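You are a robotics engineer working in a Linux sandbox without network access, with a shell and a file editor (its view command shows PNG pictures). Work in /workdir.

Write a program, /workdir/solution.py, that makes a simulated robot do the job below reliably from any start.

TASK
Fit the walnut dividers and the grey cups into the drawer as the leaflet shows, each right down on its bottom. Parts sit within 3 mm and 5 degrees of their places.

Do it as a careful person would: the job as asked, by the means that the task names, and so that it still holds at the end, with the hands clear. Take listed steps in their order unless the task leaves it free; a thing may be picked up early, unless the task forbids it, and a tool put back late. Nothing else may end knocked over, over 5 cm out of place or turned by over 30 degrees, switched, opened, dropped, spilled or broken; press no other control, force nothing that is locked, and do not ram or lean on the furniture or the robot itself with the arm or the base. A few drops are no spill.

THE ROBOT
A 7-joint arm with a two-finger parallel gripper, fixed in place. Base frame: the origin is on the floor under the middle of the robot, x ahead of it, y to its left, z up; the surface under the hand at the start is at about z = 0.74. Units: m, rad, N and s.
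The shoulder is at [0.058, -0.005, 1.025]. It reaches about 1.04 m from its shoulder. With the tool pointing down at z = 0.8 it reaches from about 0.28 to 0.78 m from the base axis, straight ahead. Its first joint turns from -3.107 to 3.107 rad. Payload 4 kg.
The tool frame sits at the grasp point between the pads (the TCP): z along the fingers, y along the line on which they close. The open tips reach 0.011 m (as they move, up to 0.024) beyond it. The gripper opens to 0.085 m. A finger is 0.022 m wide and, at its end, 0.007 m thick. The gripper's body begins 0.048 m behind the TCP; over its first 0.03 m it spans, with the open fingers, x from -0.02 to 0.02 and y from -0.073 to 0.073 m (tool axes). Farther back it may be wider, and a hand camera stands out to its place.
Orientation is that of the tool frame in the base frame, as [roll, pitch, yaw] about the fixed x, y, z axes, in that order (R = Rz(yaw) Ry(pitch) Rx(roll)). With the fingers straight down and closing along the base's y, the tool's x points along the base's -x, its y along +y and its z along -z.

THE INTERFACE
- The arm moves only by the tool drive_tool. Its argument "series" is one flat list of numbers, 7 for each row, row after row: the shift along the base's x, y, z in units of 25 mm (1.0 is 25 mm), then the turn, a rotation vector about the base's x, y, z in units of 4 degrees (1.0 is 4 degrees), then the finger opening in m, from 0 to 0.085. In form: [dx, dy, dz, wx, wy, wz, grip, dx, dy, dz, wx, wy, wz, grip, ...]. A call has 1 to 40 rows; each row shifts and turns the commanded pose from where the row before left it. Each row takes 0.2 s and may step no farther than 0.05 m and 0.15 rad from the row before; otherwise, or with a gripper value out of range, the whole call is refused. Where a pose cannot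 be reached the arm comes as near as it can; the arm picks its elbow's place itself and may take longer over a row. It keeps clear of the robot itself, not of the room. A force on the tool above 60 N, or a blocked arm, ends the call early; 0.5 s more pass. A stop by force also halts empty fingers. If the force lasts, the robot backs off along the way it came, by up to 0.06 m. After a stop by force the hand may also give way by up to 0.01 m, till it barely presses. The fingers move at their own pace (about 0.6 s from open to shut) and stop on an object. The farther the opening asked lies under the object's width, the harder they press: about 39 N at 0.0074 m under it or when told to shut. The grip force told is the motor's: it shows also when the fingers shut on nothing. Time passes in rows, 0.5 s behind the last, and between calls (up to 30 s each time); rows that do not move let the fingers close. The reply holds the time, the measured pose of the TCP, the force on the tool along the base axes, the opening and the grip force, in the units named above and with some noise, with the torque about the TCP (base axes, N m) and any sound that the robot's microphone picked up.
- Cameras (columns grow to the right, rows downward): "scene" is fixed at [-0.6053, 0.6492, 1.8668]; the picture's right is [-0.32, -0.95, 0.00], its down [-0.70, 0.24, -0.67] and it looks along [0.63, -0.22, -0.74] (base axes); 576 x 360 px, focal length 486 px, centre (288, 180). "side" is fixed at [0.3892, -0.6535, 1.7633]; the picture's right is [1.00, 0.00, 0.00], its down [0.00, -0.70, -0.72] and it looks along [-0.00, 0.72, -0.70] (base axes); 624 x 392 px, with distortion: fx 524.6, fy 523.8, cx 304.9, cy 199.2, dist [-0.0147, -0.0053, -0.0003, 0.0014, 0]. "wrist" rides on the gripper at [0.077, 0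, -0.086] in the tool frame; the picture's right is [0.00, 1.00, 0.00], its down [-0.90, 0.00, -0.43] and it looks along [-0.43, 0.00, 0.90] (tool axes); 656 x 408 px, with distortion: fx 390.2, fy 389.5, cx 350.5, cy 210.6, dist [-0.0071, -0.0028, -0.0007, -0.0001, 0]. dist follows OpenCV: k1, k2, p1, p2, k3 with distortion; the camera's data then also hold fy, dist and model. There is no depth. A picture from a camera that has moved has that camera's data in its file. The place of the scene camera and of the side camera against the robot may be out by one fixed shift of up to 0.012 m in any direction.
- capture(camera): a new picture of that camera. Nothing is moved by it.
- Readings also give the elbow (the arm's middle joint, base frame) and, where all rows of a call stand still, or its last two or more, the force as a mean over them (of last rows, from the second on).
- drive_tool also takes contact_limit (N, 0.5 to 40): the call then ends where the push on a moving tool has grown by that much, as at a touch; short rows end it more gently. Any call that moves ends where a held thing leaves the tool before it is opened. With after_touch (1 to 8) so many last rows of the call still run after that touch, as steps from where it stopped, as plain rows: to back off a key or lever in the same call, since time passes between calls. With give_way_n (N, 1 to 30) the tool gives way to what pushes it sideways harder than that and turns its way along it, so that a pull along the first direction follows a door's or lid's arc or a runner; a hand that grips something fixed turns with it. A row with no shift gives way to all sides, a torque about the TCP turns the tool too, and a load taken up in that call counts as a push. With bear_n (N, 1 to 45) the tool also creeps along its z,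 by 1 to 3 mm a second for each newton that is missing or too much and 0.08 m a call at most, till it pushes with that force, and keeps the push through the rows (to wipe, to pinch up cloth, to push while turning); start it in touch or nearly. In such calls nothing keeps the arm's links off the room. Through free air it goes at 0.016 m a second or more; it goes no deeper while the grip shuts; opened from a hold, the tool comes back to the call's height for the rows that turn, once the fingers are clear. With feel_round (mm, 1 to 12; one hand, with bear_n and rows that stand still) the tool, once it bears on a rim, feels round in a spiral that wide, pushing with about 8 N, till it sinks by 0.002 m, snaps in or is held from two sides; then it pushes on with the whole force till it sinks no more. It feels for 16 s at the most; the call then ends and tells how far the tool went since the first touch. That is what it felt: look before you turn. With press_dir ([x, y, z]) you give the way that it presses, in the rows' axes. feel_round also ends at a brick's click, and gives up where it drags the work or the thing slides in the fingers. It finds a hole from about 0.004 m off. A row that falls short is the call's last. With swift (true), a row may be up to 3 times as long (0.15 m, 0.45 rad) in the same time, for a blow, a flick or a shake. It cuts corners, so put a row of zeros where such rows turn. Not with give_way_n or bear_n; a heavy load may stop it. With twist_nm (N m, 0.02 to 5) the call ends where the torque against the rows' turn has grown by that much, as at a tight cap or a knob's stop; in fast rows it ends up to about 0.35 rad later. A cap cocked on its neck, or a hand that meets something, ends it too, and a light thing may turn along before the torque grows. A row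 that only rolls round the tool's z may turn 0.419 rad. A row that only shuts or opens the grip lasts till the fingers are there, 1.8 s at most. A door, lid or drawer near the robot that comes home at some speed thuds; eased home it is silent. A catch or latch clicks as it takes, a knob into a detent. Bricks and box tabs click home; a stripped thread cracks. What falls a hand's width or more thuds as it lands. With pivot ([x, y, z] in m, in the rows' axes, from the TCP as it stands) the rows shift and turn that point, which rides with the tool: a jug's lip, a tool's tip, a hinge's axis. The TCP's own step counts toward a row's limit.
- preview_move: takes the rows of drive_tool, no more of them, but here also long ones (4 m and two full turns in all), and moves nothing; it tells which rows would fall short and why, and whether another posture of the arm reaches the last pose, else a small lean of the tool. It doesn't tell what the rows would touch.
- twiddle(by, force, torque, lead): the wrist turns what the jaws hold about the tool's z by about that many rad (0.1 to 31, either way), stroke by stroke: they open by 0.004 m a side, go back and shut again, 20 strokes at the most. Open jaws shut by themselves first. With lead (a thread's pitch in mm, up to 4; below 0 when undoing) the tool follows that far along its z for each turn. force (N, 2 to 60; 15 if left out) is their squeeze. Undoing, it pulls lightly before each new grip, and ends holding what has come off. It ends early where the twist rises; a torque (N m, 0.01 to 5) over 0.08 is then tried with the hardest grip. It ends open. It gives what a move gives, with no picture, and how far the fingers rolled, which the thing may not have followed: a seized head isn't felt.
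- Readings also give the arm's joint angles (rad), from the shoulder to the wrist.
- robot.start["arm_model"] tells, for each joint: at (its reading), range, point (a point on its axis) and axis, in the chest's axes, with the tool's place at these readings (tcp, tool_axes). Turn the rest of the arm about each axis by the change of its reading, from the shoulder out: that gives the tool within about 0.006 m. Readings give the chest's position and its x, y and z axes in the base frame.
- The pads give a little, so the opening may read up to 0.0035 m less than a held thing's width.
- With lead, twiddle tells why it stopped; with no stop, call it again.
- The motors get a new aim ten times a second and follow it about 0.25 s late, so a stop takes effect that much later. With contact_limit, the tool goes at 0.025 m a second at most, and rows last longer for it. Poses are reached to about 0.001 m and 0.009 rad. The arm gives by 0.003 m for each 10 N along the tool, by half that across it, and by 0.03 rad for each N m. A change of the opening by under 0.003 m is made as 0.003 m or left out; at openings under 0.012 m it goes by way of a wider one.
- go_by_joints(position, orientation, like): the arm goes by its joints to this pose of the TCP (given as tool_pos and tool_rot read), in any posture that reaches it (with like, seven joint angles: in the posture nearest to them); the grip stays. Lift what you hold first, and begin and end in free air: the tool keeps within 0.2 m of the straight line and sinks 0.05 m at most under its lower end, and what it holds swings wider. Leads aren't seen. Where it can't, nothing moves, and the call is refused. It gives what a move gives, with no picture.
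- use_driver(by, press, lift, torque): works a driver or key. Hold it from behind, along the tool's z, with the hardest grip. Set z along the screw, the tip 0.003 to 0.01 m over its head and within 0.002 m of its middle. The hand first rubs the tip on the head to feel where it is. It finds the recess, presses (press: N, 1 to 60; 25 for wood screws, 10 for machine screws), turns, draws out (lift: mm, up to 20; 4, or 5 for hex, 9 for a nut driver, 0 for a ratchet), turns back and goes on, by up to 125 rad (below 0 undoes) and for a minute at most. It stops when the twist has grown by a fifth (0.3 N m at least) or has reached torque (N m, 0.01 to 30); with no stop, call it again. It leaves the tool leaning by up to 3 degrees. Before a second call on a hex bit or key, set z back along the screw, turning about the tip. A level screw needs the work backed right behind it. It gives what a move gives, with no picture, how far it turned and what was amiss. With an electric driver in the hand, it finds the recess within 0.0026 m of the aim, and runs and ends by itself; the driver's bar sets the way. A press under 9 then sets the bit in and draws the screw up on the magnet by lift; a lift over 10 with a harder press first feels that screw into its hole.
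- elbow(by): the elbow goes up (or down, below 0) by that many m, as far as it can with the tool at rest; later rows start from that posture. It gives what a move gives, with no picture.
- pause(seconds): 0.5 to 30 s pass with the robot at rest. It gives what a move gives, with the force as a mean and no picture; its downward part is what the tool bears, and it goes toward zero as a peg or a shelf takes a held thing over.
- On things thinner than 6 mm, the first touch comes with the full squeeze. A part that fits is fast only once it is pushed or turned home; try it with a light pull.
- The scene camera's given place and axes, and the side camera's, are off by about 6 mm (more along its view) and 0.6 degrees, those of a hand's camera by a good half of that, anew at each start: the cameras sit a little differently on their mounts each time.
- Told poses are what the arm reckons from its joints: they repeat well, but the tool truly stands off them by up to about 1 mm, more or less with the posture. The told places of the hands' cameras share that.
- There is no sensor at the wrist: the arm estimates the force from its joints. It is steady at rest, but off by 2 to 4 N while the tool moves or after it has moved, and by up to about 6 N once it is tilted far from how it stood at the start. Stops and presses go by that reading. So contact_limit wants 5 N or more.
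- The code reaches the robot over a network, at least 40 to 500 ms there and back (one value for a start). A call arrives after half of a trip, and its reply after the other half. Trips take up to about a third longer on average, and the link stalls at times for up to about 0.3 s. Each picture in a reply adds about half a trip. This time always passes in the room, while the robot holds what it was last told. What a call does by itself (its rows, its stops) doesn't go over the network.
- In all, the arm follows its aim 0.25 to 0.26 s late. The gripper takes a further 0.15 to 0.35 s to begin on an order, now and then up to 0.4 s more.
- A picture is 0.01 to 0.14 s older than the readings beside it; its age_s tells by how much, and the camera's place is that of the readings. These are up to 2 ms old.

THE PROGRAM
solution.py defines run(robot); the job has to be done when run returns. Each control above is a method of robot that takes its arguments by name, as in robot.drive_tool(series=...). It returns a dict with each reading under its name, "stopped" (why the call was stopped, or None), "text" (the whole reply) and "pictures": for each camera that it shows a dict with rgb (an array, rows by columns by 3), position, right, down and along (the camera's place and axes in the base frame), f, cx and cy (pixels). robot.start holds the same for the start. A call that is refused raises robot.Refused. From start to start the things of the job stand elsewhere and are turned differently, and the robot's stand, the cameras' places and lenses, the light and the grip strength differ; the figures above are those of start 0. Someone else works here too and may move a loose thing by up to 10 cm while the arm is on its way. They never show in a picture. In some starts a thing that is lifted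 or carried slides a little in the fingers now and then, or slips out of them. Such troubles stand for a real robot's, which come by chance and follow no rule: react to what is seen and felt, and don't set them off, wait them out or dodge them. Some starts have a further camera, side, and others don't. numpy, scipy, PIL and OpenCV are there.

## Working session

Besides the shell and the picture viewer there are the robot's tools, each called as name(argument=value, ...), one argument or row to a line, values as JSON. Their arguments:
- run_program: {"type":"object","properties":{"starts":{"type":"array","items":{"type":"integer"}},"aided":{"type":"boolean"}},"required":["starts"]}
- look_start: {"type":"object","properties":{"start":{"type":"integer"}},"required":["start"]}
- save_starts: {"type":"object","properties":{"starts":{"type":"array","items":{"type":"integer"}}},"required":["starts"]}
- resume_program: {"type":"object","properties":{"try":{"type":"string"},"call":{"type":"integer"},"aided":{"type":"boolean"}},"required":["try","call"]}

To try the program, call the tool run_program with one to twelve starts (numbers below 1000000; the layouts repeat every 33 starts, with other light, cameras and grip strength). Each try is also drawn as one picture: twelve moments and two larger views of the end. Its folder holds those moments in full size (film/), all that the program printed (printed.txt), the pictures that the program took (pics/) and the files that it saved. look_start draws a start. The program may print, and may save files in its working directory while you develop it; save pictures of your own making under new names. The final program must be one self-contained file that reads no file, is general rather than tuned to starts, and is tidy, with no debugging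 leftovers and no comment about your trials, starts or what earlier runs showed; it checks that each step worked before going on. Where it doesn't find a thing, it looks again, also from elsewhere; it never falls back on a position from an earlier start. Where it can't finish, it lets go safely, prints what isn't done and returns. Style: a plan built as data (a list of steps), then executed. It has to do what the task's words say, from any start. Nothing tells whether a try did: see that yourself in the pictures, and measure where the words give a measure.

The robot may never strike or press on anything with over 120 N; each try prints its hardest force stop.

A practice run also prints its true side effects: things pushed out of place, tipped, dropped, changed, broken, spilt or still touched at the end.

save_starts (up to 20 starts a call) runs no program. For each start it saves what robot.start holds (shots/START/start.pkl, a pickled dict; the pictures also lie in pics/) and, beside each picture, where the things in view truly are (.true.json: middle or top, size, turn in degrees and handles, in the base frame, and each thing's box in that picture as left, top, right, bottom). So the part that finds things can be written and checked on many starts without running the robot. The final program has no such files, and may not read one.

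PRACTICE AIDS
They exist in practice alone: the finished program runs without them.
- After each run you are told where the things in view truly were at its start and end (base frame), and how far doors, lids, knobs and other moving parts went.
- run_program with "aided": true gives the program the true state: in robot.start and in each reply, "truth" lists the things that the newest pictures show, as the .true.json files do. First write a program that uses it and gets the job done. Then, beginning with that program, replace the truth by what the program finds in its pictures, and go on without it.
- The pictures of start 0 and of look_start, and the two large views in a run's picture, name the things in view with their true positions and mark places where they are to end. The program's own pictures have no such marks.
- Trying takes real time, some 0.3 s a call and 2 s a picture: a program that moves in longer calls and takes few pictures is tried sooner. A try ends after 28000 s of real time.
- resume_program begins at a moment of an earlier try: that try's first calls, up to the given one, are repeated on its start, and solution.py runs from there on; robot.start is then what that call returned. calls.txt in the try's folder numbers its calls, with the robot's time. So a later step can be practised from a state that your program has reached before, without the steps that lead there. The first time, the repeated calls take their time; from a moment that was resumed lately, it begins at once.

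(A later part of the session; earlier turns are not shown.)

```bash
cd /workdir; cat src/p1_model.py; cat dev/build.py; cat dev/rec.py; cat dev/xdrop.py
```

```text
"""Fits the walnut dividers and the grey cups into the drawer, as the leaflet shows.

Poses are 4 x 4 matrices in the base frame. The drawer's frame lies on the table under the middle
of its hollow, with x toward the walnut front. A part's frame lies in the middle of its bottom,
with x along its length and y across the two faces that the fingers take.
"""
import re
from collections import namedtuple
from contextlib import suppress
from copy import copy

import cv2
import numpy as np
from numpy.linalg import inv, norm
from scipy.ndimage import binary_closing, label, map_coordinates, minimum_filter
from scipy.optimize import least_squares
from scipy.spatial import cKDTree
from scipy.spatial.transform import Rotation

MM = 0.001
DEG = np.pi / 180
RANDOM = np.random.default_rng(0)

# ---------------------------------------------------------------------------------- the plan

Step = namedtuple("Step", "panel kind x y turn")    # place in the drawer: mm, mm, degrees

PLAN = [
    Step(2, "long divider", 0, 34.5, 0),
    Step(2, "long divider", 0, -34.5, 0),
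    Step(3, "crossbar", 132, 0, 90),
    Step(3, "crossbar", 66, 0, 90),
    Step(4, "short divider", 0, 0, 90),
    Step(4, "short divider", -132, 0, 90),
    Step(4, "short divider", -66, -69, 90),
    Step(5, "short divider", 0, 69, 90),
    Step(5, "short divider", -66, 69, 90),
    Step(5, "short divider", -132, 69, 90),
    Step(6, "cup", 99, -69, 0),
    Step(6, "cup", 99, 69, 0),
    Step(6, "cup", 165, 0, 0),
]


# ------------------------------------------------------------------------------------- poses

def pose(x=0.0, y=0.0, z=0.0, yaw=0.0):
    return twist([x, y, z, 0, 0, yaw])


def twist(six):
    """The pose with this shift and this rotation vector."""
    T = np.eye(4)
    T[:3, :3] = Rotation.from_rotvec(six[3:]).as_matrix()
    T[:3, 3] = six[:3]
    return T


def untwist(T):
    return np.r_[T[:3, 3], Rotation.from_matrix(T[:3, :3]).as_rotvec()]


def pitched(angle):
    return twist([0, 0, 0, 0, angle, 0])


def rolled(angle):
    return twist([0, 0, 0, angle, 0, 0])


def about(pivot, change):
    """The motion that is this change in the pivot's frame."""
    return pivot @ change @ inv(pivot)


def raised(T, height):
    return pose(z=height) @ T


def carry(T, points):
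    return np.asarray(points, float) @ T[:3, :3].T + T[:3, 3]


def yaw_of(T):
    return np.arctan2(T[1, 0], T[0, 0])


def levelled(T, z):
    return pose(*T[:2, 3], z, yaw_of(T))


def wrap(angle, period=2 * np.pi):
    return (angle + period / 2) % period - period / 2


def lattice(*axes):
    """All combinations of the given coordinates, one point a row."""
    return np.stack(np.meshgrid(*axes, indexing="ij"), -1).reshape(-1, len(axes))


# ------------------------------------------------------------------------------------ shapes

class Solid:
    """A body of boxes less cut-outs, each given as x0, x1, y0, y1, z0, z1 in mm."""

    def __init__(self, boxes, cuts=()):
        boxes, cuts = (np.array(b, float).reshape(-1, 3, 2) * MM for b in (boxes, cuts))
        self.bounds = np.c_[boxes[:, :, 0].min(0), boxes[:, :, 1].max(0)]
        self.middle, self.size = self.bounds.mean(1), np.ptp(self.bounds, axis=1)
        planes = [np.unique(np.concatenate([boxes, cuts])[:, k].round(7)) for k in range(3)]
        middles = lattice(*[(p[1:] + p[:-1]) / 2 for p in planes])[:, None]
        within = [((middles > b[..., 0]) & (middles < b[..., 1])).all(2).any(1) for b in (boxes, cuts)]
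        filled = (within[0] & ~within[1]).reshape([len(p) - 1 for p in planes])
        self.edges = np.array(list(self._edges(filled, planes)))
        self.boxes = np.array(list(self._boxes(filled, planes)))
        self.rim = self.edge_points(np.full(len(self.edges), 8))[0]

    @staticmethod
    def _edges(filled, planes):
        """Grid lines with one or three filled cells round them."""
        for k in range(3):
            i, j = [a for a in range(3) if a != k]
            cells = np.pad(filled, 1).astype(int).transpose(i, j, k)
            around = [cells[:-1, :-1], cells[1:, :-1], cells[:-1, 1:], cells[1:, 1:]]
            pattern = sum(c << n for n, c in enumerate(around)) * (sum(around) % 2)
            for a, b in np.argwhere(pattern.any(2)):
                changes = np.flatnonzero(np.diff(pattern[a, b]))
                for first, last in zip(changes, changes[1:]):
                    if pattern[a, b, first + 1]:
                        edge = np.zeros((2, 3))
                        edge[:, i], edge[:, j], edge[:, k] = planes[i][a], planes[j][b], planes[k][[first, last]]
                        yield edge

    @staticmethod
    def _boxes(filled, planes):
        """Large boxes that together cover the filled cells."""
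        left = filled.copy()
        while left.any():
            low = np.argwhere(left)[0]
            high = low + 1
            for k in (2, 1, 0):
                step = np.eye(3, dtype=int)[k]
                while high[k] < filled.shape[k] and filled[tuple(map(slice, low, high + step))].all():
                    high += step
            left[tuple(map(slice, low, high))] = False
            yield [planes[k][[low[k], high[k]]] for k in range(3)]

    def joined(self, other, T):
        """This body together with another that stands square to it."""
        both = copy(self)
        both.edges = np.r_[self.edges, carry(T, other.edges)]
        both.boxes = np.r_[self.boxes, np.sort(carry(T, other.boxes.transpose(0, 2, 1)).transpose(0, 2, 1))]
        return both

    def turnings(self, group):
        """The turns about the body's middle that make up a symmetry group."""
        return np.array([about(pose(*self.middle), twist(np.r_[0, 0, 0, turn]))
                         for turn in Rotation.create_group(group).as_rotvec()])

    def surface(self, T, way):
        """Where a line that runs this way through the middle of the body at this pose enters its bounds."""
        return carry(T, self.middle) - way / max(2 * abs(way @ T[:3, :3]) / self.size)

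    def edge_points(self, counts):
        """So many points on each edge, with their edge's direction and number."""
        spans = self.edges[:, 1] - self.edges[:, 0]
        edge = np.repeat(np.arange(len(counts)), counts)
        share = (np.arange(len(edge)) - (np.cumsum(counts) - counts)[edge] + 1) / (counts[edge] + 1)
        return self.edges[edge, 0] + share[:, None] * spans[edge], spans[edge] / norm(spans[edge], axis=1)[:, None], edge

    def entry(self, eye, rays):
        """At what multiple of its length each ray from the eye first meets the body."""
        rays = np.where(abs(rays) < 1e-9, 1e-9, rays)
        first = np.full(len(rays), np.inf)
        for box in self.boxes:
            low, high = (box[:, 0] - eye) / rays, (box[:, 1] - eye) / rays
            enter, leave = np.minimum(low, high).max(1), np.maximum(low, high).min(1)
            first = np.where((enter < leave) & (leave > 0), np.minimum(first, enter), first)
        return first

    def hides(self, eye, points):
        return self.entry(eye, points - eye) < 1 - 0.2 * MM / norm(points - eye, axis=1)

    def distance(self, points):
        """From the nearest of the points to the body."""
        outside = np.maximum(self.boxes[:, :, 0] - points[:, None], points[:, None] - self.boxes[:, :, 1])
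        return norm(np.maximum(outside, 0), axis=2).min()


TABLE_Z = 0.74
TABLE = Solid([(-900, 900, -600, 600, -40, 0)])
FLOOR, WALL, FRONT = 8.5 * MM, 68 * MM, 92 * MM       # heights on the drawer
PLATE = 44 * MM                                     # height of a divider
BOARD = Solid([(206.7, 225.4, -123.1, 123.1, 0, 91.9)])    # the walnut front
DRAWER = Solid(
    [(-206.7, 206.7, -110.8, 110.8, 0, 68), BOARD.bounds.ravel() / MM],
    [(-195.1, 195.1, -99.1, 99.1, 8.5, 69)]
    + [(x - 3.75, x + 3.75, -102, 102, 8.5, 69) for x in (-132, -66, 0, 66, 132)]
    + [(-198.1, 198.1, y - 5.25, y + 5.25, 8.5, 69) for y in (-34.5, 34.5)])

# turns: the turns about z, in degrees, that leave the part looking the same
# foot: its height over the table while it waits; bites: how deep the fingers may take it, in mm
# match: the share of its edges that a picture has to show
Kind = namedtuple("Kind", "solid turns foot bites match", defaults=[0.62])
KINDS = {
    "long divider": Kind(Solid(
        [(-197.25, 197.25, -4.5, 4.5, 0, 44)],
        [(x - 3.75, x + 3.75, -5, 5, 22, 45) for x in (66, 132)]
        + [(x - 3.75, x + 3.75, y, y + 4, -1, 45) for x in (-132, -66, 0) for y in (-5.5, 1.5)]), (0,), 8 * MM, (25, 18)),
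    "crossbar": Kind(Solid(
        [(-101.25, 101.25, -3, 3, 0, 44)],
        [(x - 5.25, x + 5.25, -4, 4, -1, 22) for x in (-34.5, 34.5)]), (0, 180), 8 * MM, (25, 18, 13, 9)),
    "short divider": Kind(Solid([(-32.25, 32.25, -3, 3, 0, 44)]), (0, 180), 8 * MM, (25, 18, 13, 9)),
    "cup": Kind(Solid([(-28.4, 28.4, -28.4, 28.4, 0, 58)], [(-26, 26, -26, 26, 3, 59)]), (0, 90, 180, 270), 0, (24, 18, 13), 0.42),
}
Part = namedtuple("Part", "kind pose")
Block = namedtuple("Block", "solid slots count")


def slotted(x, y, slots, width, count):
    cuts = [(-x - 1, x + 1, slot - width / 2, slot + width / 2, 8, 23) for slot in slots]
    return Block(Solid([(-x, x, -y, y, 0, 22)], cuts), [pose(0, slot * MM, 8 * MM) for slot in slots], count)


BLOCKS = {                                          # in which the dividers wait
    "long divider": slotted(80, 36, (-20, 20), 10.5, 1),
    "short divider": slotted(25, 65, (-45, 0, 45), 7.5, 2),
    "crossbar": slotted(24, 38, (-21, 21), 7.5, 1),
}


def shapes(parts, catalogue=KINDS):
    return [(catalogue[part.kind].solid, part.pose) for part in parts]


def gap(points, bodies):
    return min(solid.distance(carry(inv(T), points)) for solid, T in bodies)


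SHOULDER = np.array([0.06, 0.0, 1.025])
UPPER_ARM, FOREARM = 0.421, 0.314
WRIST = (0, 0, -0.3095)                              # in the tool frame
FINGERS_DOWN = rolled(np.pi)                         # the camera is on the side of +x
WIDE_OPEN = 0.085


def tip_reach(opening):
    """How far the finger tips stand out beyond the TCP."""
    return np.interp(opening, [0, 0.02, 0.04, 0.057, 0.07, 0.085], [24, 23.5, 22, 19, 16, 11]) * MM


def finger_boxes(opening):
    """Boxes round the pad, the link and the knuckle of each finger, in the tool frame."""
    y, z = opening / 2 / MM, tip_reach(opening) / MM
    one = np.array([(-11, 11, y, y + 7, z - 38, z), (-9, 9, y, y + 13, z - 50, z - 8),
                    (-14, 14, y, y + 22, z - 62, z - 44), (-14, 14, y + 15, y + 38, z - 80, z - 47)])
    other = one[:, [0, 1, 3, 2, 4, 5]] * (1, 1, -1, -1, 1, 1)
    return np.r_[one, other].reshape(-1, 3, 2) * MM


def hand_points(opening):
    """Points all over the outside of the fingers, the gripper's body and the camera, in the tool frame."""
    y, z = opening / 2 / MM, tip_reach(opening) / MM
    side = np.array([(11, y, z), (11, y + 7, z), (11, y + 8, z - 20), (13, y + 14, z - 37), (14, y + 29, z - 45),
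                     (14, 58 + 0.35 * y, z - 82), (38, 62 + 0.25 * y, -100), (45, 45, -170)])
    side = np.concatenate([np.linspace(a, b, 6, endpoint=False) for a, b in zip(side, side[1:])])
    fingers = (side * lattice((-1, 0, 1), (-1, 1), (1,))[:, None]).reshape(-1, 3)
    palm = lattice((-20, 20), np.linspace(-y - 10, y + 10, 5), np.linspace(z - 42, -80, 7))
    body = lattice((-38, 38), (-22, 0, 22), np.arange(-330, -80, 15))
    camera = np.r_[lattice(np.arange(45, 101, 11), np.linspace(-35, 35, 7), [-72]), lattice([100], (-35, 0, 35), (-100, -130))]
    return np.r_[fingers, palm, body, camera] * MM
import sys,glob
src=''.join(open(f).read() for f in sorted(glob.glob('/workdir/src/p[0-9]_*.py')))
open('/workdir/dev/sol.py','w').write(src)
if len(sys.argv)>1:
    extra=''.join(open('/workdir/dev/'+f).read() for f in sys.argv[1:] if f!='final')
    open('/workdir/solution.py','w').write(src+extra)


# ---- development only
import pickle as _pk, os as _os, time as _time, traceback as _tb
np.set_printoptions(precision=2, suppress=True, linewidth=220)
_log = open("log.txt", "w"); _rec = []; _pics = [0]
def note(*a):
    print("#%d p%d" % (len(_rec), _pics[0]), *[round(float(x), 2) if isinstance(x, (float, np.floating)) else x for x in a], file=_log, flush=True)
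class _Recorder:
    def __init__(s, r): s.r = r; s.start = r.start; s.Refused = r.Refused
    def __getattr__(s, n):
        def call(**k):
            rep = getattr(s.r, n)(**k); keep = dict(rep)
            if rep.get("pictures"):
                _pics[0] += 1
                keep["pictures"] = {c: {**p, "rgb": cv2.imencode(".png", np.asarray(p["rgb"], np.uint8))[1]} for c, p in rep["pictures"].items()}
            _rec.append((n, k, keep))
            if rep.get("stopped") or "sound" in rep["text"] or "hear" in rep["text"]: note("  !!", n, (rep["stopped"] or "").split(";")[0][:90], [l for l in rep["text"].split("\n") if "sound" in l or "hear" in l])
            return rep
        return call
_run = run
def run(robot):
    t = _time.time()
    try: _run(_Recorder(robot))
    except BaseException as e: note("CRASH", repr(e), _tb.format_exc().split("\n")[-4:-2]); print(_tb.format_exc())
    finally:
        note("real", _time.time() - t, "cpu", _time.process_time())
        _pk.dump((robot.start, _rec), open("rec.pkl", "wb"))
_marks = []
def mark(job):
    st = {k: v for k, v in job.__dict__.items() if k not in ("robot", "arm", "filled", "parts", "blocks", "first_blocks", "done", "load", "fallen", "doubted")}
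    st["parts"] = [tuple(p) for p in job.parts]; st["blocks"] = [tuple(p) for p in job.blocks]; st["first_blocks"] = [tuple(p) for p in job.first_blocks]; st["done"] = len(job.done); st["fallen"] = job.fallen and tuple(job.fallen)
    _marks.append((_base[0] + len(_rec), st, {k: v for k, v in job.arm.__dict__.items() if k != "robot"}))
    _pk.dump(_marks, open("marks.pkl", "wb")); note("MARK", _base[1] + len(_marks) - 1, "call", _marks[-1][0], "t", _rec and [r[2]["t"] for r in _rec if "t" in r[2]][-1])
_base = [0, 0]

def true_part(T, m=(0, 0, 0.022)):
    tr = _rec[-1][2].get("truth")
    if not tr: return ""
    c = carry(T, m); t = min(tr, key=lambda t: norm(c - t["centre"]) + ("block" in t["name"] or "drawer" in t["name"]))
    return "TRUE %s d=%s tilt %s z %s" % (t["name"][:5], (carry(inv(T), t["centre"]) - m).round(4) * 1000, "%s/%.0f" % (t["tilt"], np.degrees(np.arccos(np.clip(T[2, 2], -1, 1)))), np.array(t["foot_top_z"]) * 1000 - 740)


# ---- practice: let parts fall, to have fallen parts to work on
class Dropper:
    def __init__(s, job): s.job, s.real, s.row, s.n = job, job.arm.robot, None, 0
    def __getattr__(s, n): return getattr(s.real, n)
    def drive_tool(s, series, **k):
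        job = s.job
        if job.load is None or s.row is None or not job.load.grasp.goal[2, 2] > 0.99 or k: return s.real.drive_tool(series=series, **k)
        rows = np.array(series).reshape(-1, 7)
        if s.n >= 8: s.row = min(s.row, s.n + len(rows) - 3)
        for i in range(len(rows)):
            s.n += 1
            if s.n >= s.row: rows[i, 6] = width_of(job.load.kind, job.load.grasp.grip) + 0.008
            if s.n >= s.row + 3: rows = rows[:i + 1]; break
        rep = s.real.drive_tool(series=rows.ravel().tolist(), **k)
        if s.n >= s.row:
            note("DROPPED", job.load.kind, s.row); s.row = None
            job.load = None; rep = {**rep, "stopped": "practice drop"}
        return rep

_stock = Job.take_stock
def _marked(job, kind): _stock(job, kind); mark(job)
Job.take_stock = _marked

def _run(robot):
    job = Job(robot); job.calibrate(); job.survey(); job.arm.robot = dropper = Dropper(job)
    rng = np.random.default_rng(int(robot.start["pictures"]["wrist"]["f"] * 1e3) % 9973)
    chosen = [rng.integers(0, 2), rng.integers(2, 4), rng.integers(4, 7), rng.integers(7, 10), rng.integers(10, 13)]
    for n, step in enumerate(PLAN):
        if n in chosen: dropper.row, dropper.n = int(rng.integers(9, 13)), 0
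        mark(job)
        try: job.fit_part(step)
        except Trouble as t:
            note("GAVE UP", step.kind); job.withdraw(); job.fallen = None
            if n < 2: break
            job.done.append(step)
    job.tidy(); job.withdraw()
```

```bash
cd /workdir; cat src/p2_vision.py
```

```text
# ---------------------------------------------------------------------------------- pictures

def ramp(values, low, high):
    return np.clip((values - low) / (high - low), 0, 1).astype(np.float32)


def camera_pose(picture):
    T = pose(*picture["position"])
    T[:3, :3] = Rotation.from_matrix(np.c_[picture["right"], picture["down"], picture["along"]]).as_matrix()
    return T


class View:
    """A picture with its camera. For the hand camera, the fingers are masked out."""

    def __init__(self, picture, tool=None, mount=None, opening=None):
        self.image = cv2.GaussianBlur(np.asarray(picture["rgb"], np.float32), (0, 0), 0.7)
        self.camera = camera_pose(picture) if tool is None else tool @ mount
        self.focal = np.array([picture["f"], picture.get("fy", picture["f"])])
        self.centre = np.array([picture["cx"], picture["cy"]]) - 0.5
        self.lens = np.asarray(picture.get("dist", np.zeros(5)), float)
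        self.tool, self.opening = tool, opening
        self.free = np.ones(self.image.shape[:2], np.uint8)
        if tool is not None:
            for box in finger_boxes(opening):
                outline = cv2.convexHull(self.project(carry(tool, lattice(*box))).round().astype(np.int32))
                cv2.fillConvexPoly(self.free, outline, 0)
        self.free = cv2.erode(self.free, np.ones((9, 9), np.uint8), borderValue=0)

    def project(self, points):
        seen = carry(inv(self.camera), points)
        x, y = np.clip(seen[:, :2] / np.maximum(seen[:, 2:], MM), -2, 2).T
        k1, k2, p1, p2, k3 = self.lens
        r = np.minimum(x * x + y * y, 2)
        bend = 1 + r * (k1 + r * (k2 + r * k3))
        return self.centre + self.focal * np.c_[x * bend + 2 * p1 * x * y + p2 * (r + 2 * x * x),
                                                y * bend + 2 * p2 * x * y + p1 * (r + 2 * y * y)]

    def shows(self, points, bodies=()):
        """Which of the points are in the picture, behind neither a finger nor one of the bodies."""
        shown = self.read(self.free, points) > 0
        for solid, T in bodies:
            shown[shown] = ~solid.hides(carry(inv(T), self.camera[:3, 3]), carry(inv(T), points[shown]))
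        return shown

    def rays(self):
        """The directions of every fourth pixel, rows by columns by 3."""
        rows, columns = (np.arange(1.5, size, 4) for size in self.free.shape)
        matrix = np.r_[np.c_[np.diag(self.focal), self.centre], [[0, 0, 1]]]
        flat = cv2.undistortPoints(lattice(rows, columns)[:, None, ::-1].copy(), matrix, self.lens)[:, 0]
        rays = np.c_[flat, np.ones(len(flat))] @ self.camera[:3, :3].T
        return (rays / norm(rays, axis=1)[:, None]).reshape(len(rows), -1, 3)

    def ranges(self, bodies):
        """How far those rays run before they meet one of the bodies."""
        rays = self.rays()
        hits = [solid.entry(carry(inv(T), self.camera[:3, 3]), rays.reshape(-1, 3) @ T[:3, :3]) for solid, T in bodies]
        return np.min(hits + [np.full(rays[..., 0].size, 9.0)], axis=0).reshape(rays.shape[:2])

    def read(self, layer, points):
        pixels = (self.project(points) + 0.5) * layer.shape[1] / self.free.shape[1]
        pixels = np.clip(pixels.astype(int), 0, np.array(layer.shape[1::-1]) - 1)
        return layer[pixels[:, 1], pixels[:, 0]]

    def layer(self, name):
        """How much each pixel looks like walnut, pale wood or the dark inside of a cup: 0 to 1."""
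        logs = np.log(self.image + 6)
        red, yellow, light = logs[..., 0] - logs[..., 1], logs[..., 1] - logs[..., 2], self.image[..., 1]
        grey = (abs(red) < 0.12) & (abs(yellow) < 0.1) & (light > 90)
        if grey.mean() > 0.05:
            red, yellow = red - np.median(red[grey]), yellow - np.median(yellow[grey])
            light = light / np.percentile(light[grey], 30)
        else:
            light = light / 160
        walnut = ramp(red - 0.45 * yellow, 0.05, 0.13) * ramp(yellow, 0.0, 0.08)
        return {"walnut": walnut, "walnut top": walnut * ramp(light, -0.6, 0.8),
                "pale": ramp(yellow, 0.04, 0.12) * ramp(red, -0.04, 0.0) * (1 - walnut),
                "dark": ramp(light, 0.75, 0.3) * ramp(red, 0.16, 0.08) * ramp(yellow, 0.2, 0.1)}[name]

    def edge_offsets(self, pixels, normals, reach):
        """How far along its normal the nearest clear edge is from each pixel, and its contrast."""
        steps = np.arange(-reach - 1, reach + 1.25, 0.5)
        profile = 0
        for aside in (-1.5, 0, 1.5):
            at = (pixels + aside * normals[:, ::-1] * (1, -1))[:, None] + steps[:, None] * normals[:, None]
            profile = profile + cv2.remap(self.image, at.astype(np.float32), None, cv2.INTER_CUBIC,
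                                          borderMode=cv2.BORDER_REPLICATE) / 3
        slope = norm(profile[:, 2:] - profile[:, :-2], axis=2)
        before, here, after, steps = slope[:, :-2], slope[:, 1:-1], slope[:, 2:], steps[2:-2]
        peaks = here * ((here >= before) & (here > after))
        best = np.arange(len(pixels)), (np.sqrt(peaks) * np.exp(-(steps / reach) ** 2)).argmax(1)
        fine = 0.25 * (before - after)[best] / np.minimum((before - 2 * here + after)[best], -1e-6)
        return steps[best[1]] + np.clip(fine, -0.5, 0.5), peaks[best]


# ---------------------------------------------------------------- fitting shapes to pictures

Fit = namedtuple("Fit", "pose match count information")


def outline(view, solid, T, others=()):
    """The visible edge points of a body, with their pixels, normals and edge numbers."""
    ends = view.project(carry(T, solid.edges.reshape(-1, 3))).reshape(-1, 2, 2)
    lengths = norm(ends[:, 1] - ends[:, 0], axis=1)
    points, along, edge = solid.edge_points(np.clip(lengths / 3.5, 0, 30 + lengths / 10).astype(int))
    shown = view.shows(carry(T, points), [(solid, T), *others])
    points, along, edge = points[shown], along[shown], edge[shown]
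    pixels = view.project(carry(T, points))
    ahead = view.project(carry(T, points + along * MM)) - pixels
    normals = ahead[:, ::-1] * (-1, 1) / np.maximum(norm(ahead, axis=1), 1e-9)[:, None]

    eye = carry(inv(T), view.camera[:3, 3])
    aside = np.cross(points - eye, along)
    aside *= 0.02 * MM / np.maximum(norm(aside, axis=1), 1e-9)[:, None]
    outer = ~(solid.hides(eye, eye + 3 * (points + aside - eye)) & solid.hides(eye, eye + 3 * (points - aside - eye)))
    clear = np.ones(len(points), bool)
    a, b = cKDTree(pixels).query_pairs(4, output_type="ndarray").T
    gaps = abs(((pixels[a] - pixels[b]) * normals[a]).sum(1))
    crowded = (edge[a] != edge[b]) & (abs((normals[a] * normals[b]).sum(1)) > 0.8) & (0.3 < gaps) & (gaps < 3)
    for one, other in ((a, b), (b, a)):
        clear[one[crowded & (outer[other] | ~outer[one])]] = False
    return points[clear], pixels[clear], normals[clear], edge[clear]


def fit(views, solid, guess, doubt, others=(), reaches=(6, 4, 3, 2, 2), start=None, pivot=np.eye(4)):
    """Moves a body till its edges lie on the pictures' edges.

    doubt: how far the guess may be off along and about the axes of the body's pivot, in mm and degrees.
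    The match is the share of the visible edges that have an edge of the picture on them.
    """
    prior = np.diag((np.array(doubt) * np.repeat([MM, DEG], 3)) ** -2.0)
    placed = lambda six: guess @ about(pivot, twist(six))
    six = np.zeros(6) if start is None else untwist(inv(guess @ pivot) @ start @ pivot)
    match, count, information = 0.0, 0, np.zeros((6, 6))
    for reach in reaches:
        slopes, gaps, weights, edges = [], [], [], []
        for number, view in enumerate(views):
            points, pixels, normals, edge = outline(view, solid, placed(six), others)
            if len(points):
                offsets, contrast = view.edge_offsets(pixels, normals, reach)
                moved = [view.project(carry(placed(six + d), points)) for d in 1e-5 * np.eye(6)]
                slopes.append(np.stack([((m - pixels) * normals).sum(1) / 1e-5 for m in moved], 1))
                gaps.append(offsets)
                weights.append(ramp(contrast, 2.5, 9))
                edges.append(edge + number * len(solid.edges))
        if not slopes:
            return Fit(guess, 0.0, 0, information)
        slopes, gaps, weights, edges = map(np.concatenate, (slopes, gaps, weights, edges))
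        members = np.unique(edges)[:, None] == edges
        both, step = np.c_[slopes, gaps], np.zeros(6)
        for width in np.array([1.5, 1, 0.7, 0.5, 0.5, 0.5]) * reach / 1.3:
            # Each point is off by its own noise, and each edge as a whole by its bevel and blur.
            trust = weights / (1 + ((gaps - slopes @ step) / width) ** 2) ** 2 / 0.5 ** 2
            sums = (members * trust) @ both
            normal = (both.T * trust) @ both - (sums.T / (members @ trust + 0.25 ** -2)) @ sums
            information = normal[:6, :6]
            step = np.linalg.solve(information + prior, normal[:6, 6] - prior @ six)
        six = six + step
        match = np.average((abs(gaps - slopes @ step) < 1) & (weights > 0.15), weights=np.bincount(edges)[edges] ** -0.5)
        count = len(gaps)
    return Fit(placed(six), float(match), count, information)


def search(views, solid, guess, doubt, others=(), span=6 * MM, pivot=np.eye(4)):
    """The best of several fits that start from places round the guess."""
    trials = [fit(views, solid, guess, doubt, others, (7, 5, 3), guess @ pose(x, y), pivot)
              for x, y in lattice((0, -span, span), (0, -span, span))]
    return fit(views, solid, guess, doubt, others, (3, 2, 2), max(trials, key=lambda f: f.match).pose, pivot)


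def calibrate(views, fits):
    """The correction to the camera's seat on the hand, and the drawer's pose, from the drawer seen from several sides."""
    def misfit(x):
        drawer = fits[0].pose @ twist(x[6:])
        terms = [x[:6] / np.repeat([5 * MM, 0.5 * DEG], 3), drawer[2, :2] / (0.05 * DEG),
                 [(drawer[2, 3] - TABLE_Z) / (0.7 * MM)]]
        for view, found in zip(views, fits):
            in_camera = inv(view.camera) @ found.pose
            own = inv(found.information + np.eye(6))
            move = np.stack([untwist(about(in_camera, twist(d))) / 1e-6 for d in 1e-6 * np.eye(6)], 1)
            spread = move @ own @ move.T + np.diag(np.repeat([0.4 * MM, 0.05 * DEG], 3) ** 2)
            error = untwist(inv(view.camera @ twist(x[:6])) @ drawer @ inv(in_camera))
            terms.append(np.linalg.solve(np.linalg.cholesky(spread), error))
        return np.concatenate(terms)

    x = least_squares(misfit, np.zeros(12), x_scale=MM, loss="soft_l1", f_scale=2).x
    return twist(x[:6]), fits[0].pose @ twist(x[6:])


# ----------------------------------------------------------------------- searching the table

class Chart:
    """A map of the table from above, on which several views are laid over each other."""

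    def __init__(self, views, frame, xs, ys, cell):
        self.views, self.frame, self.cell = views, frame, cell
        self.xs, self.ys = np.arange(*xs, cell), np.arange(*ys, cell)

    def agreed(self, name, height, bodies=(), least=2):
        """The lowest value that any view has of each point at this height; 0 where too few views show it."""
        points = carry(self.frame, lattice(self.xs, self.ys, [height]))
        lowest, counts = np.ones(len(points), np.float32), np.zeros(len(points), int)
        for view in self.views:
            shown = view.shows(points, bodies)
            lowest[shown] = np.minimum(lowest[shown], view.read(view.layer(name), points[shown]))
            counts += shown
        return (lowest * (counts >= least)).reshape(len(self.xs), len(self.ys))

    def sample(self, layer, points):
        cells = (carry(inv(self.frame), points)[:, :2] - (self.xs[0], self.ys[0])) / self.cell
        return map_coordinates(layer, cells.T, order=1)

    def score(self, layer, patches, yaw):
        """At each cell, the weighted sum of the layer's means over patches (weight, boxes in mm)."""
        half = int(max(np.hypot(*np.abs(np.reshape(b, (2, 2))).max(1)) for _, boxes in patches for b in boxes)
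                   * MM / self.cell) + 1
        offsets = np.arange(-half, half + 1) * self.cell / MM
        x, y = carry(pose(yaw=-yaw), lattice(offsets, offsets, [0])).T[:2]
        soft = self.cell / MM
        kernel = 0
        for weight, boxes in patches:
            cover = sum(ramp(np.minimum.reduce([x - x0, x1 - x, y - y0, y1 - y]), -soft / 2, soft / 2)
                        for x0, x1, y0, y1 in boxes)
            kernel = kernel + weight * cover / cover.sum()
        return cv2.filter2D(layer, -1, kernel.reshape(len(offsets), -1), borderType=cv2.BORDER_CONSTANT)

    def peaks(self, terms, yaws, least, apart):
        """Score and pose of the places where the (layer, patches) terms add up best."""
        best, turn = np.full((len(self.xs), len(self.ys)), -9, np.float32), 0
        for yaw in yaws:
            total = sum(self.score(layer, patches, yaw) for layer, patches in terms)
            best, turn = np.maximum(best, total), np.where(total > best, yaw, turn)
        found = []
        while best.max() > least and len(found) < 100:
            i, j = np.unravel_index(best.argmax(), best.shape)
            found.append((best[i, j], self.frame @ pose(self.xs[i], self.ys[j], 0, turn[i, j])))
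            best[np.hypot(self.xs[:, None] - self.xs[i], self.ys - self.ys[j]) < apart] = -9
        return found


def frame_boxes(x, y, width):
    """The four sides of a rectangle's border, from its inner half-sizes."""
    return [(-x, x, y, y + width), (-x, x, -y - width, -y), (x, x + width, -y, y), (-x - width, -x, -y, y)]


def spot_drawer(views):
    """The rough pose of the best match for a pale rim with a walnut front, or None."""
    chart = Chart(views, pose(z=TABLE_Z), (-0.3, 1.0), (-0.9, 0.9), 5 * MM)
    rim = [(1, frame_boxes(195, 99, 12)), (-1, [(-140, 140, -45, 45)]), (-0.5, frame_boxes(213, 117, 10))]
    front = [(0.7, [(207, 226, -120, 120)]), (-0.3, [(232, 245, -120, 120)])]
    terms = [(chart.agreed("pale", WALL, least=1), rim), (chart.agreed("walnut", FRONT - 5 * MM, least=1), front)]
    found = chart.peaks(terms, np.arange(0, 360, 3) * DEG, 0.5, 0.2)
    return next((T for _, T in found if 0.25 < norm(T[:2, 3] - SHOULDER[:2]) < 0.8), None)


def trace(chart, layer, T, least):
    """Pose and length of the straight strip of a layer that runs through about this pose."""
    along, strips = np.arange(-200, 201) * 2 * MM, []
    for turn in np.arange(-7, 7.1, 0.5) * DEG:
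        line = T @ pose(yaw=turn)
        profile = chart.sample(layer, carry(line, lattice(along, (-MM, MM), [0]))).reshape(-1, 2).mean(1)
        pieces, _ = label(binary_closing(profile > least, np.ones(7)))
        piece = (pieces == pieces[200]) & (pieces > 0)
        if piece.any():
            strips.append((profile[piece].sum(), line @ pose(along[piece].mean()), np.ptp(along[piece])))
    return max(strips, key=lambda strip: strip[0], default=(0, T, 0))[1:]


def notch_tone(views, T, bodies=()):
    """How solid a long divider at this pose looks where its notches should be. Its grooves leave a bright web."""
    points = carry(T, lattice((65, 67, 131, 133), *([(-1, 0, 1), [44]] if T[2, 2] > 0.9 else [[0], (30, 34, 38, 42)])) * MM)
    return np.concatenate([[1]] + [v.read(v.layer("walnut top"), points)[v.shows(points, bodies)] for v in views]).mean()


def hollowness(views, T, bodies=()):
    """How clearly a cup at this pose shows slanting inner edges where its mouth should be: about 1 if that is out of sight."""
    points, values = carry(T, lattice(np.arange(-23.5, 24), np.arange(-23.5, 24), [58]) * MM), []
    for view in views:
        ray = view.camera[:3, 3] - points.mean(0)
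        facing = ray @ T[:3, 2] / norm(ray)
        if facing > 0.15 and view.shows(points, bodies).mean() > 0.9:
            shades = np.log(view.read(view.image, points).mean(1) + 6).reshape(8, 6, 8, 6).mean((1, 3))
            values.append((shades - shades.mean(0) - shades.mean(1)[:, None]).std() * facing / 0.018)
    return max(values, default=1)


def nearest_views(views, solid, T):
    corners = carry(T, lattice(*solid.bounds))
    return sorted(views, key=lambda v: norm(v.camera[:3, 3] - T[:3, 3]) - v.shows(corners).sum())[:3]


def surroundings(views, drawer):
    """A chart of the table, and which of its cells lie outside the drawer."""
    chart = Chart(views, drawer, (-0.7, 0.64), (-0.22, 0.4), 2 * MM)
    x, y = chart.xs[:, None], chart.ys
    return chart, (abs(x - 0.012) > 0.224) | (abs(y) > 0.114 + 0.018 * (x > 0.19))


def spot_parts(views, drawer):
    """The dividers and cups that stand round the drawer."""
    chart, outside = surroundings(views, drawer)
    tops, hollows = chart.agreed("walnut top", 8 * MM + PLATE) * outside, chart.agreed("dark", 56 * MM) * outside
    ridge = [(1, [(-28, 28, -2, 2)]), (-1, [(-28, 28, 8, 12), (-28, 28, -12, -8)])]
    square = [(1, [(-24, 24, -24, 24)]), (-1, frame_boxes(30, 30, 6))]
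    rough = [Part("cup", T) for _, T in chart.peaks([(hollows, square)], np.arange(0, 90, 3) * DEG, 0.45, 0.05)]
    for score, T in chart.peaks([(tops, ridge)], np.arange(0, 180, 5) * DEG, 0.12, 0.025):
        if all(KINDS[p.kind].solid.distance(carry(inv(p.pose), T[None, :3, 3] + [0, 0, 0.02])) > 0.012 for p in rough):
            T, length = trace(chart, tops, T, 0.3 * score)
            rough += [Part(name, raised(T, kind.foot)) for name, kind in KINDS.items()
                      if name != "cup" and abs(length - kind.solid.size[0]) < 20 * MM]
    found = []
    for part in rough:
        solid = KINDS[part.kind].solid
        others = [(DRAWER, drawer)] + shapes(p for p in rough if p is not part)
        near = nearest_views(views, solid, part.pose)
        best = fit(near, solid, part.pose, (4, 3, 0.5, 0.2, 0.2, 3), others, (5, 4, 3, 2, 2))
        if best.match > (0.35 if part.kind == "cup" else 0.6):
            ways = best.pose @ solid.turnings("C2" if part.kind == "long divider" else "C1")
            found.append(Part(part.kind, min(ways, key=lambda T: notch_tone(near, T))))
    return found


def spot_blocks(views, drawer, parts):
    """The slotted blocks, each named after the dividers that it takes."""
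    chart, outside = surroundings(views, drawer)
    tops, found = chart.agreed("pale", 22 * MM, shapes(parts), 1) * outside, []
    for name, (solid, _, count) in BLOCKS.items():
        x, y = solid.bounds[:2, 1] / MM
        patches = [(1, [(-x, x, -y, y)]), (-1, frame_boxes(x + 2, y + 2, 8))]
        fits = [fit(nearest_views(views, solid, T), solid, T, (5, 5, 0.3, 0.1, 0.1, 4),
                    [(DRAWER, drawer)] + shapes(parts), (7, 5, 4, 3, 2, 2))
                for _, T in chart.peaks([(tops, patches)], np.arange(0, 180, 4) * DEG, 0.3, 0.06)[:8]
                if all(norm(T[:2, 3] - block.pose[:2, 3]) > 0.065 for block in found)]
        found += [Part(name, f.pose) for f in sorted(fits, key=lambda f: -f.match)[:count] if f.match > 0.6]
    return found


def in_work_area(points, drawer):
    """Which points lie round the drawer, short of the leaflet that stands behind it."""
    x, y, _ = np.moveaxis(carry(inv(drawer), points), -1, 0)
    return (abs(x) < 0.63) & (-0.17 < y) & (y < np.where(abs(x) < 0.34, 0.3, 0.37))


def spot_fallen(views, drawer, name, bodies, alike, hint=None):
    """The fit of a part that lies or leans anyhow, or None.

    Its silhouette has to cover the pixels of its colour that the bodies of like colour leave unexplained.
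    """
    solid, maps, strays = KINDS[name].solid, [], []
    for view in views:
        eye, rays = view.camera[:3, 3], view.rays()
        inside = in_work_area(eye + rays * (TABLE_Z - eye[2]) / rays[..., 2:], drawer)
        colour, free = (cv2.resize(layer.astype(np.float32), rays.shape[1::-1], interpolation=cv2.INTER_AREA)
                        for layer in (view.layer("dark" if name == "cup" else "walnut"), view.free))
        unexplained = inside & (minimum_filter(view.ranges(alike), 3) > 2)
        value = np.minimum(2 * colour - 1, unexplained) * (free > 0.99)
        maps.append((view, value, view.ranges(bodies)))
        spots = rays[minimum_filter(value, 2) > 0.3]
        if len(spots):
            pairs = spots[RANDOM.integers(len(spots), size=(len(spots) // 2 + 100, 2))]
            strays.append(eye + pairs * (TABLE_Z + RANDOM.uniform(0, 0.07, (len(pairs), 1, 1)) - eye[2]) / pairs[..., 2:])
    if not strays:
        return None

    faces = np.eye(3)[RANDOM.choice(3, 300, p=1 / solid.size / sum(1 / solid.size))] * RANDOM.choice((-1, 1), (300, 1))
    skin = np.where(faces, faces / 2, RANDOM.uniform(-0.5, 0.5, faces.shape)) * solid.size

    def cover(middles, turns):
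        points, normals = (np.einsum("nij,mj->nmi", turns.as_matrix(), v) for v in (skin, faces))
        points = points + middles[:, None]
        total = -10.0 * (points[..., 2] < TABLE_Z - 2 * MM).sum(1)
        for view, value, ranges in maps:
            near = view.shows(middles) | view.shows(points[:, 0])
            rays, flat = view.camera[:3, 3] - points[near], points[near].reshape(-1, 3)
            lengths = norm(rays, axis=2)
            facing = np.maximum((rays * normals[near]).sum(2), 0) / lengths
            shown = lengths < view.read(ranges, flat).reshape(lengths.shape) + 3 * MM
            if name == "cup":                       # only its upright sides are darker than the table
                facing *= 1 - abs(normals[near, :, 2])
            total[near] += (facing * shown * view.read(value, flat).reshape(lengths.shape)).sum(1)
        return total

    pairs = RANDOM.permutation(np.concatenate(strays))[:3000]
    middles, along = pairs.mean(1), pairs[:, 1] - pairs[:, 0]
    turns = Rotation.from_euler("xz", np.c_[RANDOM.uniform(0, np.pi, len(pairs)), np.arctan2(along[:, 1], along[:, 0])])
    for spread in np.geomspace(1, 0.06, 30):
        best = np.resize(np.argsort(-cover(middles, turns))[:60], 420)
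        steps = spread * RANDOM.normal(size=(420, 6)) * (np.arange(420) >= 60)[:, None] * RANDOM.random((420, 1))
        middles = middles[best] + turns[best].apply(steps[:, :3] * (0.01 + 0.1 * solid.size))
        turns = turns[best] * Rotation.from_rotvec(steps[:, 3:] * 0.03 / solid.size[[2, 0, 0]])

    centre, flips = pose(*solid.middle), solid.turnings("T" if name == "cup" else "D2")
    guesses = [twist(np.r_[middles[0], turns[0].as_rotvec()]) @ pose(along) @ inv(centre) @ flip
               for flip in flips for along in ((0, -0.01, 0.01, -0.02, 0.02) if name == "long divider" else [0])]
    near = nearest_views(views, solid, guesses[0])
    fits = [fit(near, solid, guess, (4, 4, 4, 8, 4, 4), bodies, (7, 5, 3, 2), pivot=centre)
            for guess in guesses + [hint] * (hint is not None)]
    best = max(fits, key=lambda f: f.match).pose
    ways = [T for T in best @ flips if T[2, 2] > -0.9]
    if name == "long divider":
        best = min(ways, key=lambda T: notch_tone(near, T, bodies))
    if name == "cup":                               # where the mouth is in doubt, not the same face is tried each time
        best = max(ways, key=lambda T: hollowness(near, T, bodies) * RANDOM.uniform(0.7, 1))
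    found = fit(near, solid, best, (4, 4, 4, 8, 4, 4), bodies, (3, 2, 2), pivot=centre)
    note("fallen", name, found.match, found.count, cover(middles[:1], turns[:1]), untwist(inv(drawer) @ found.pose @ centre) / U)
    return found
```

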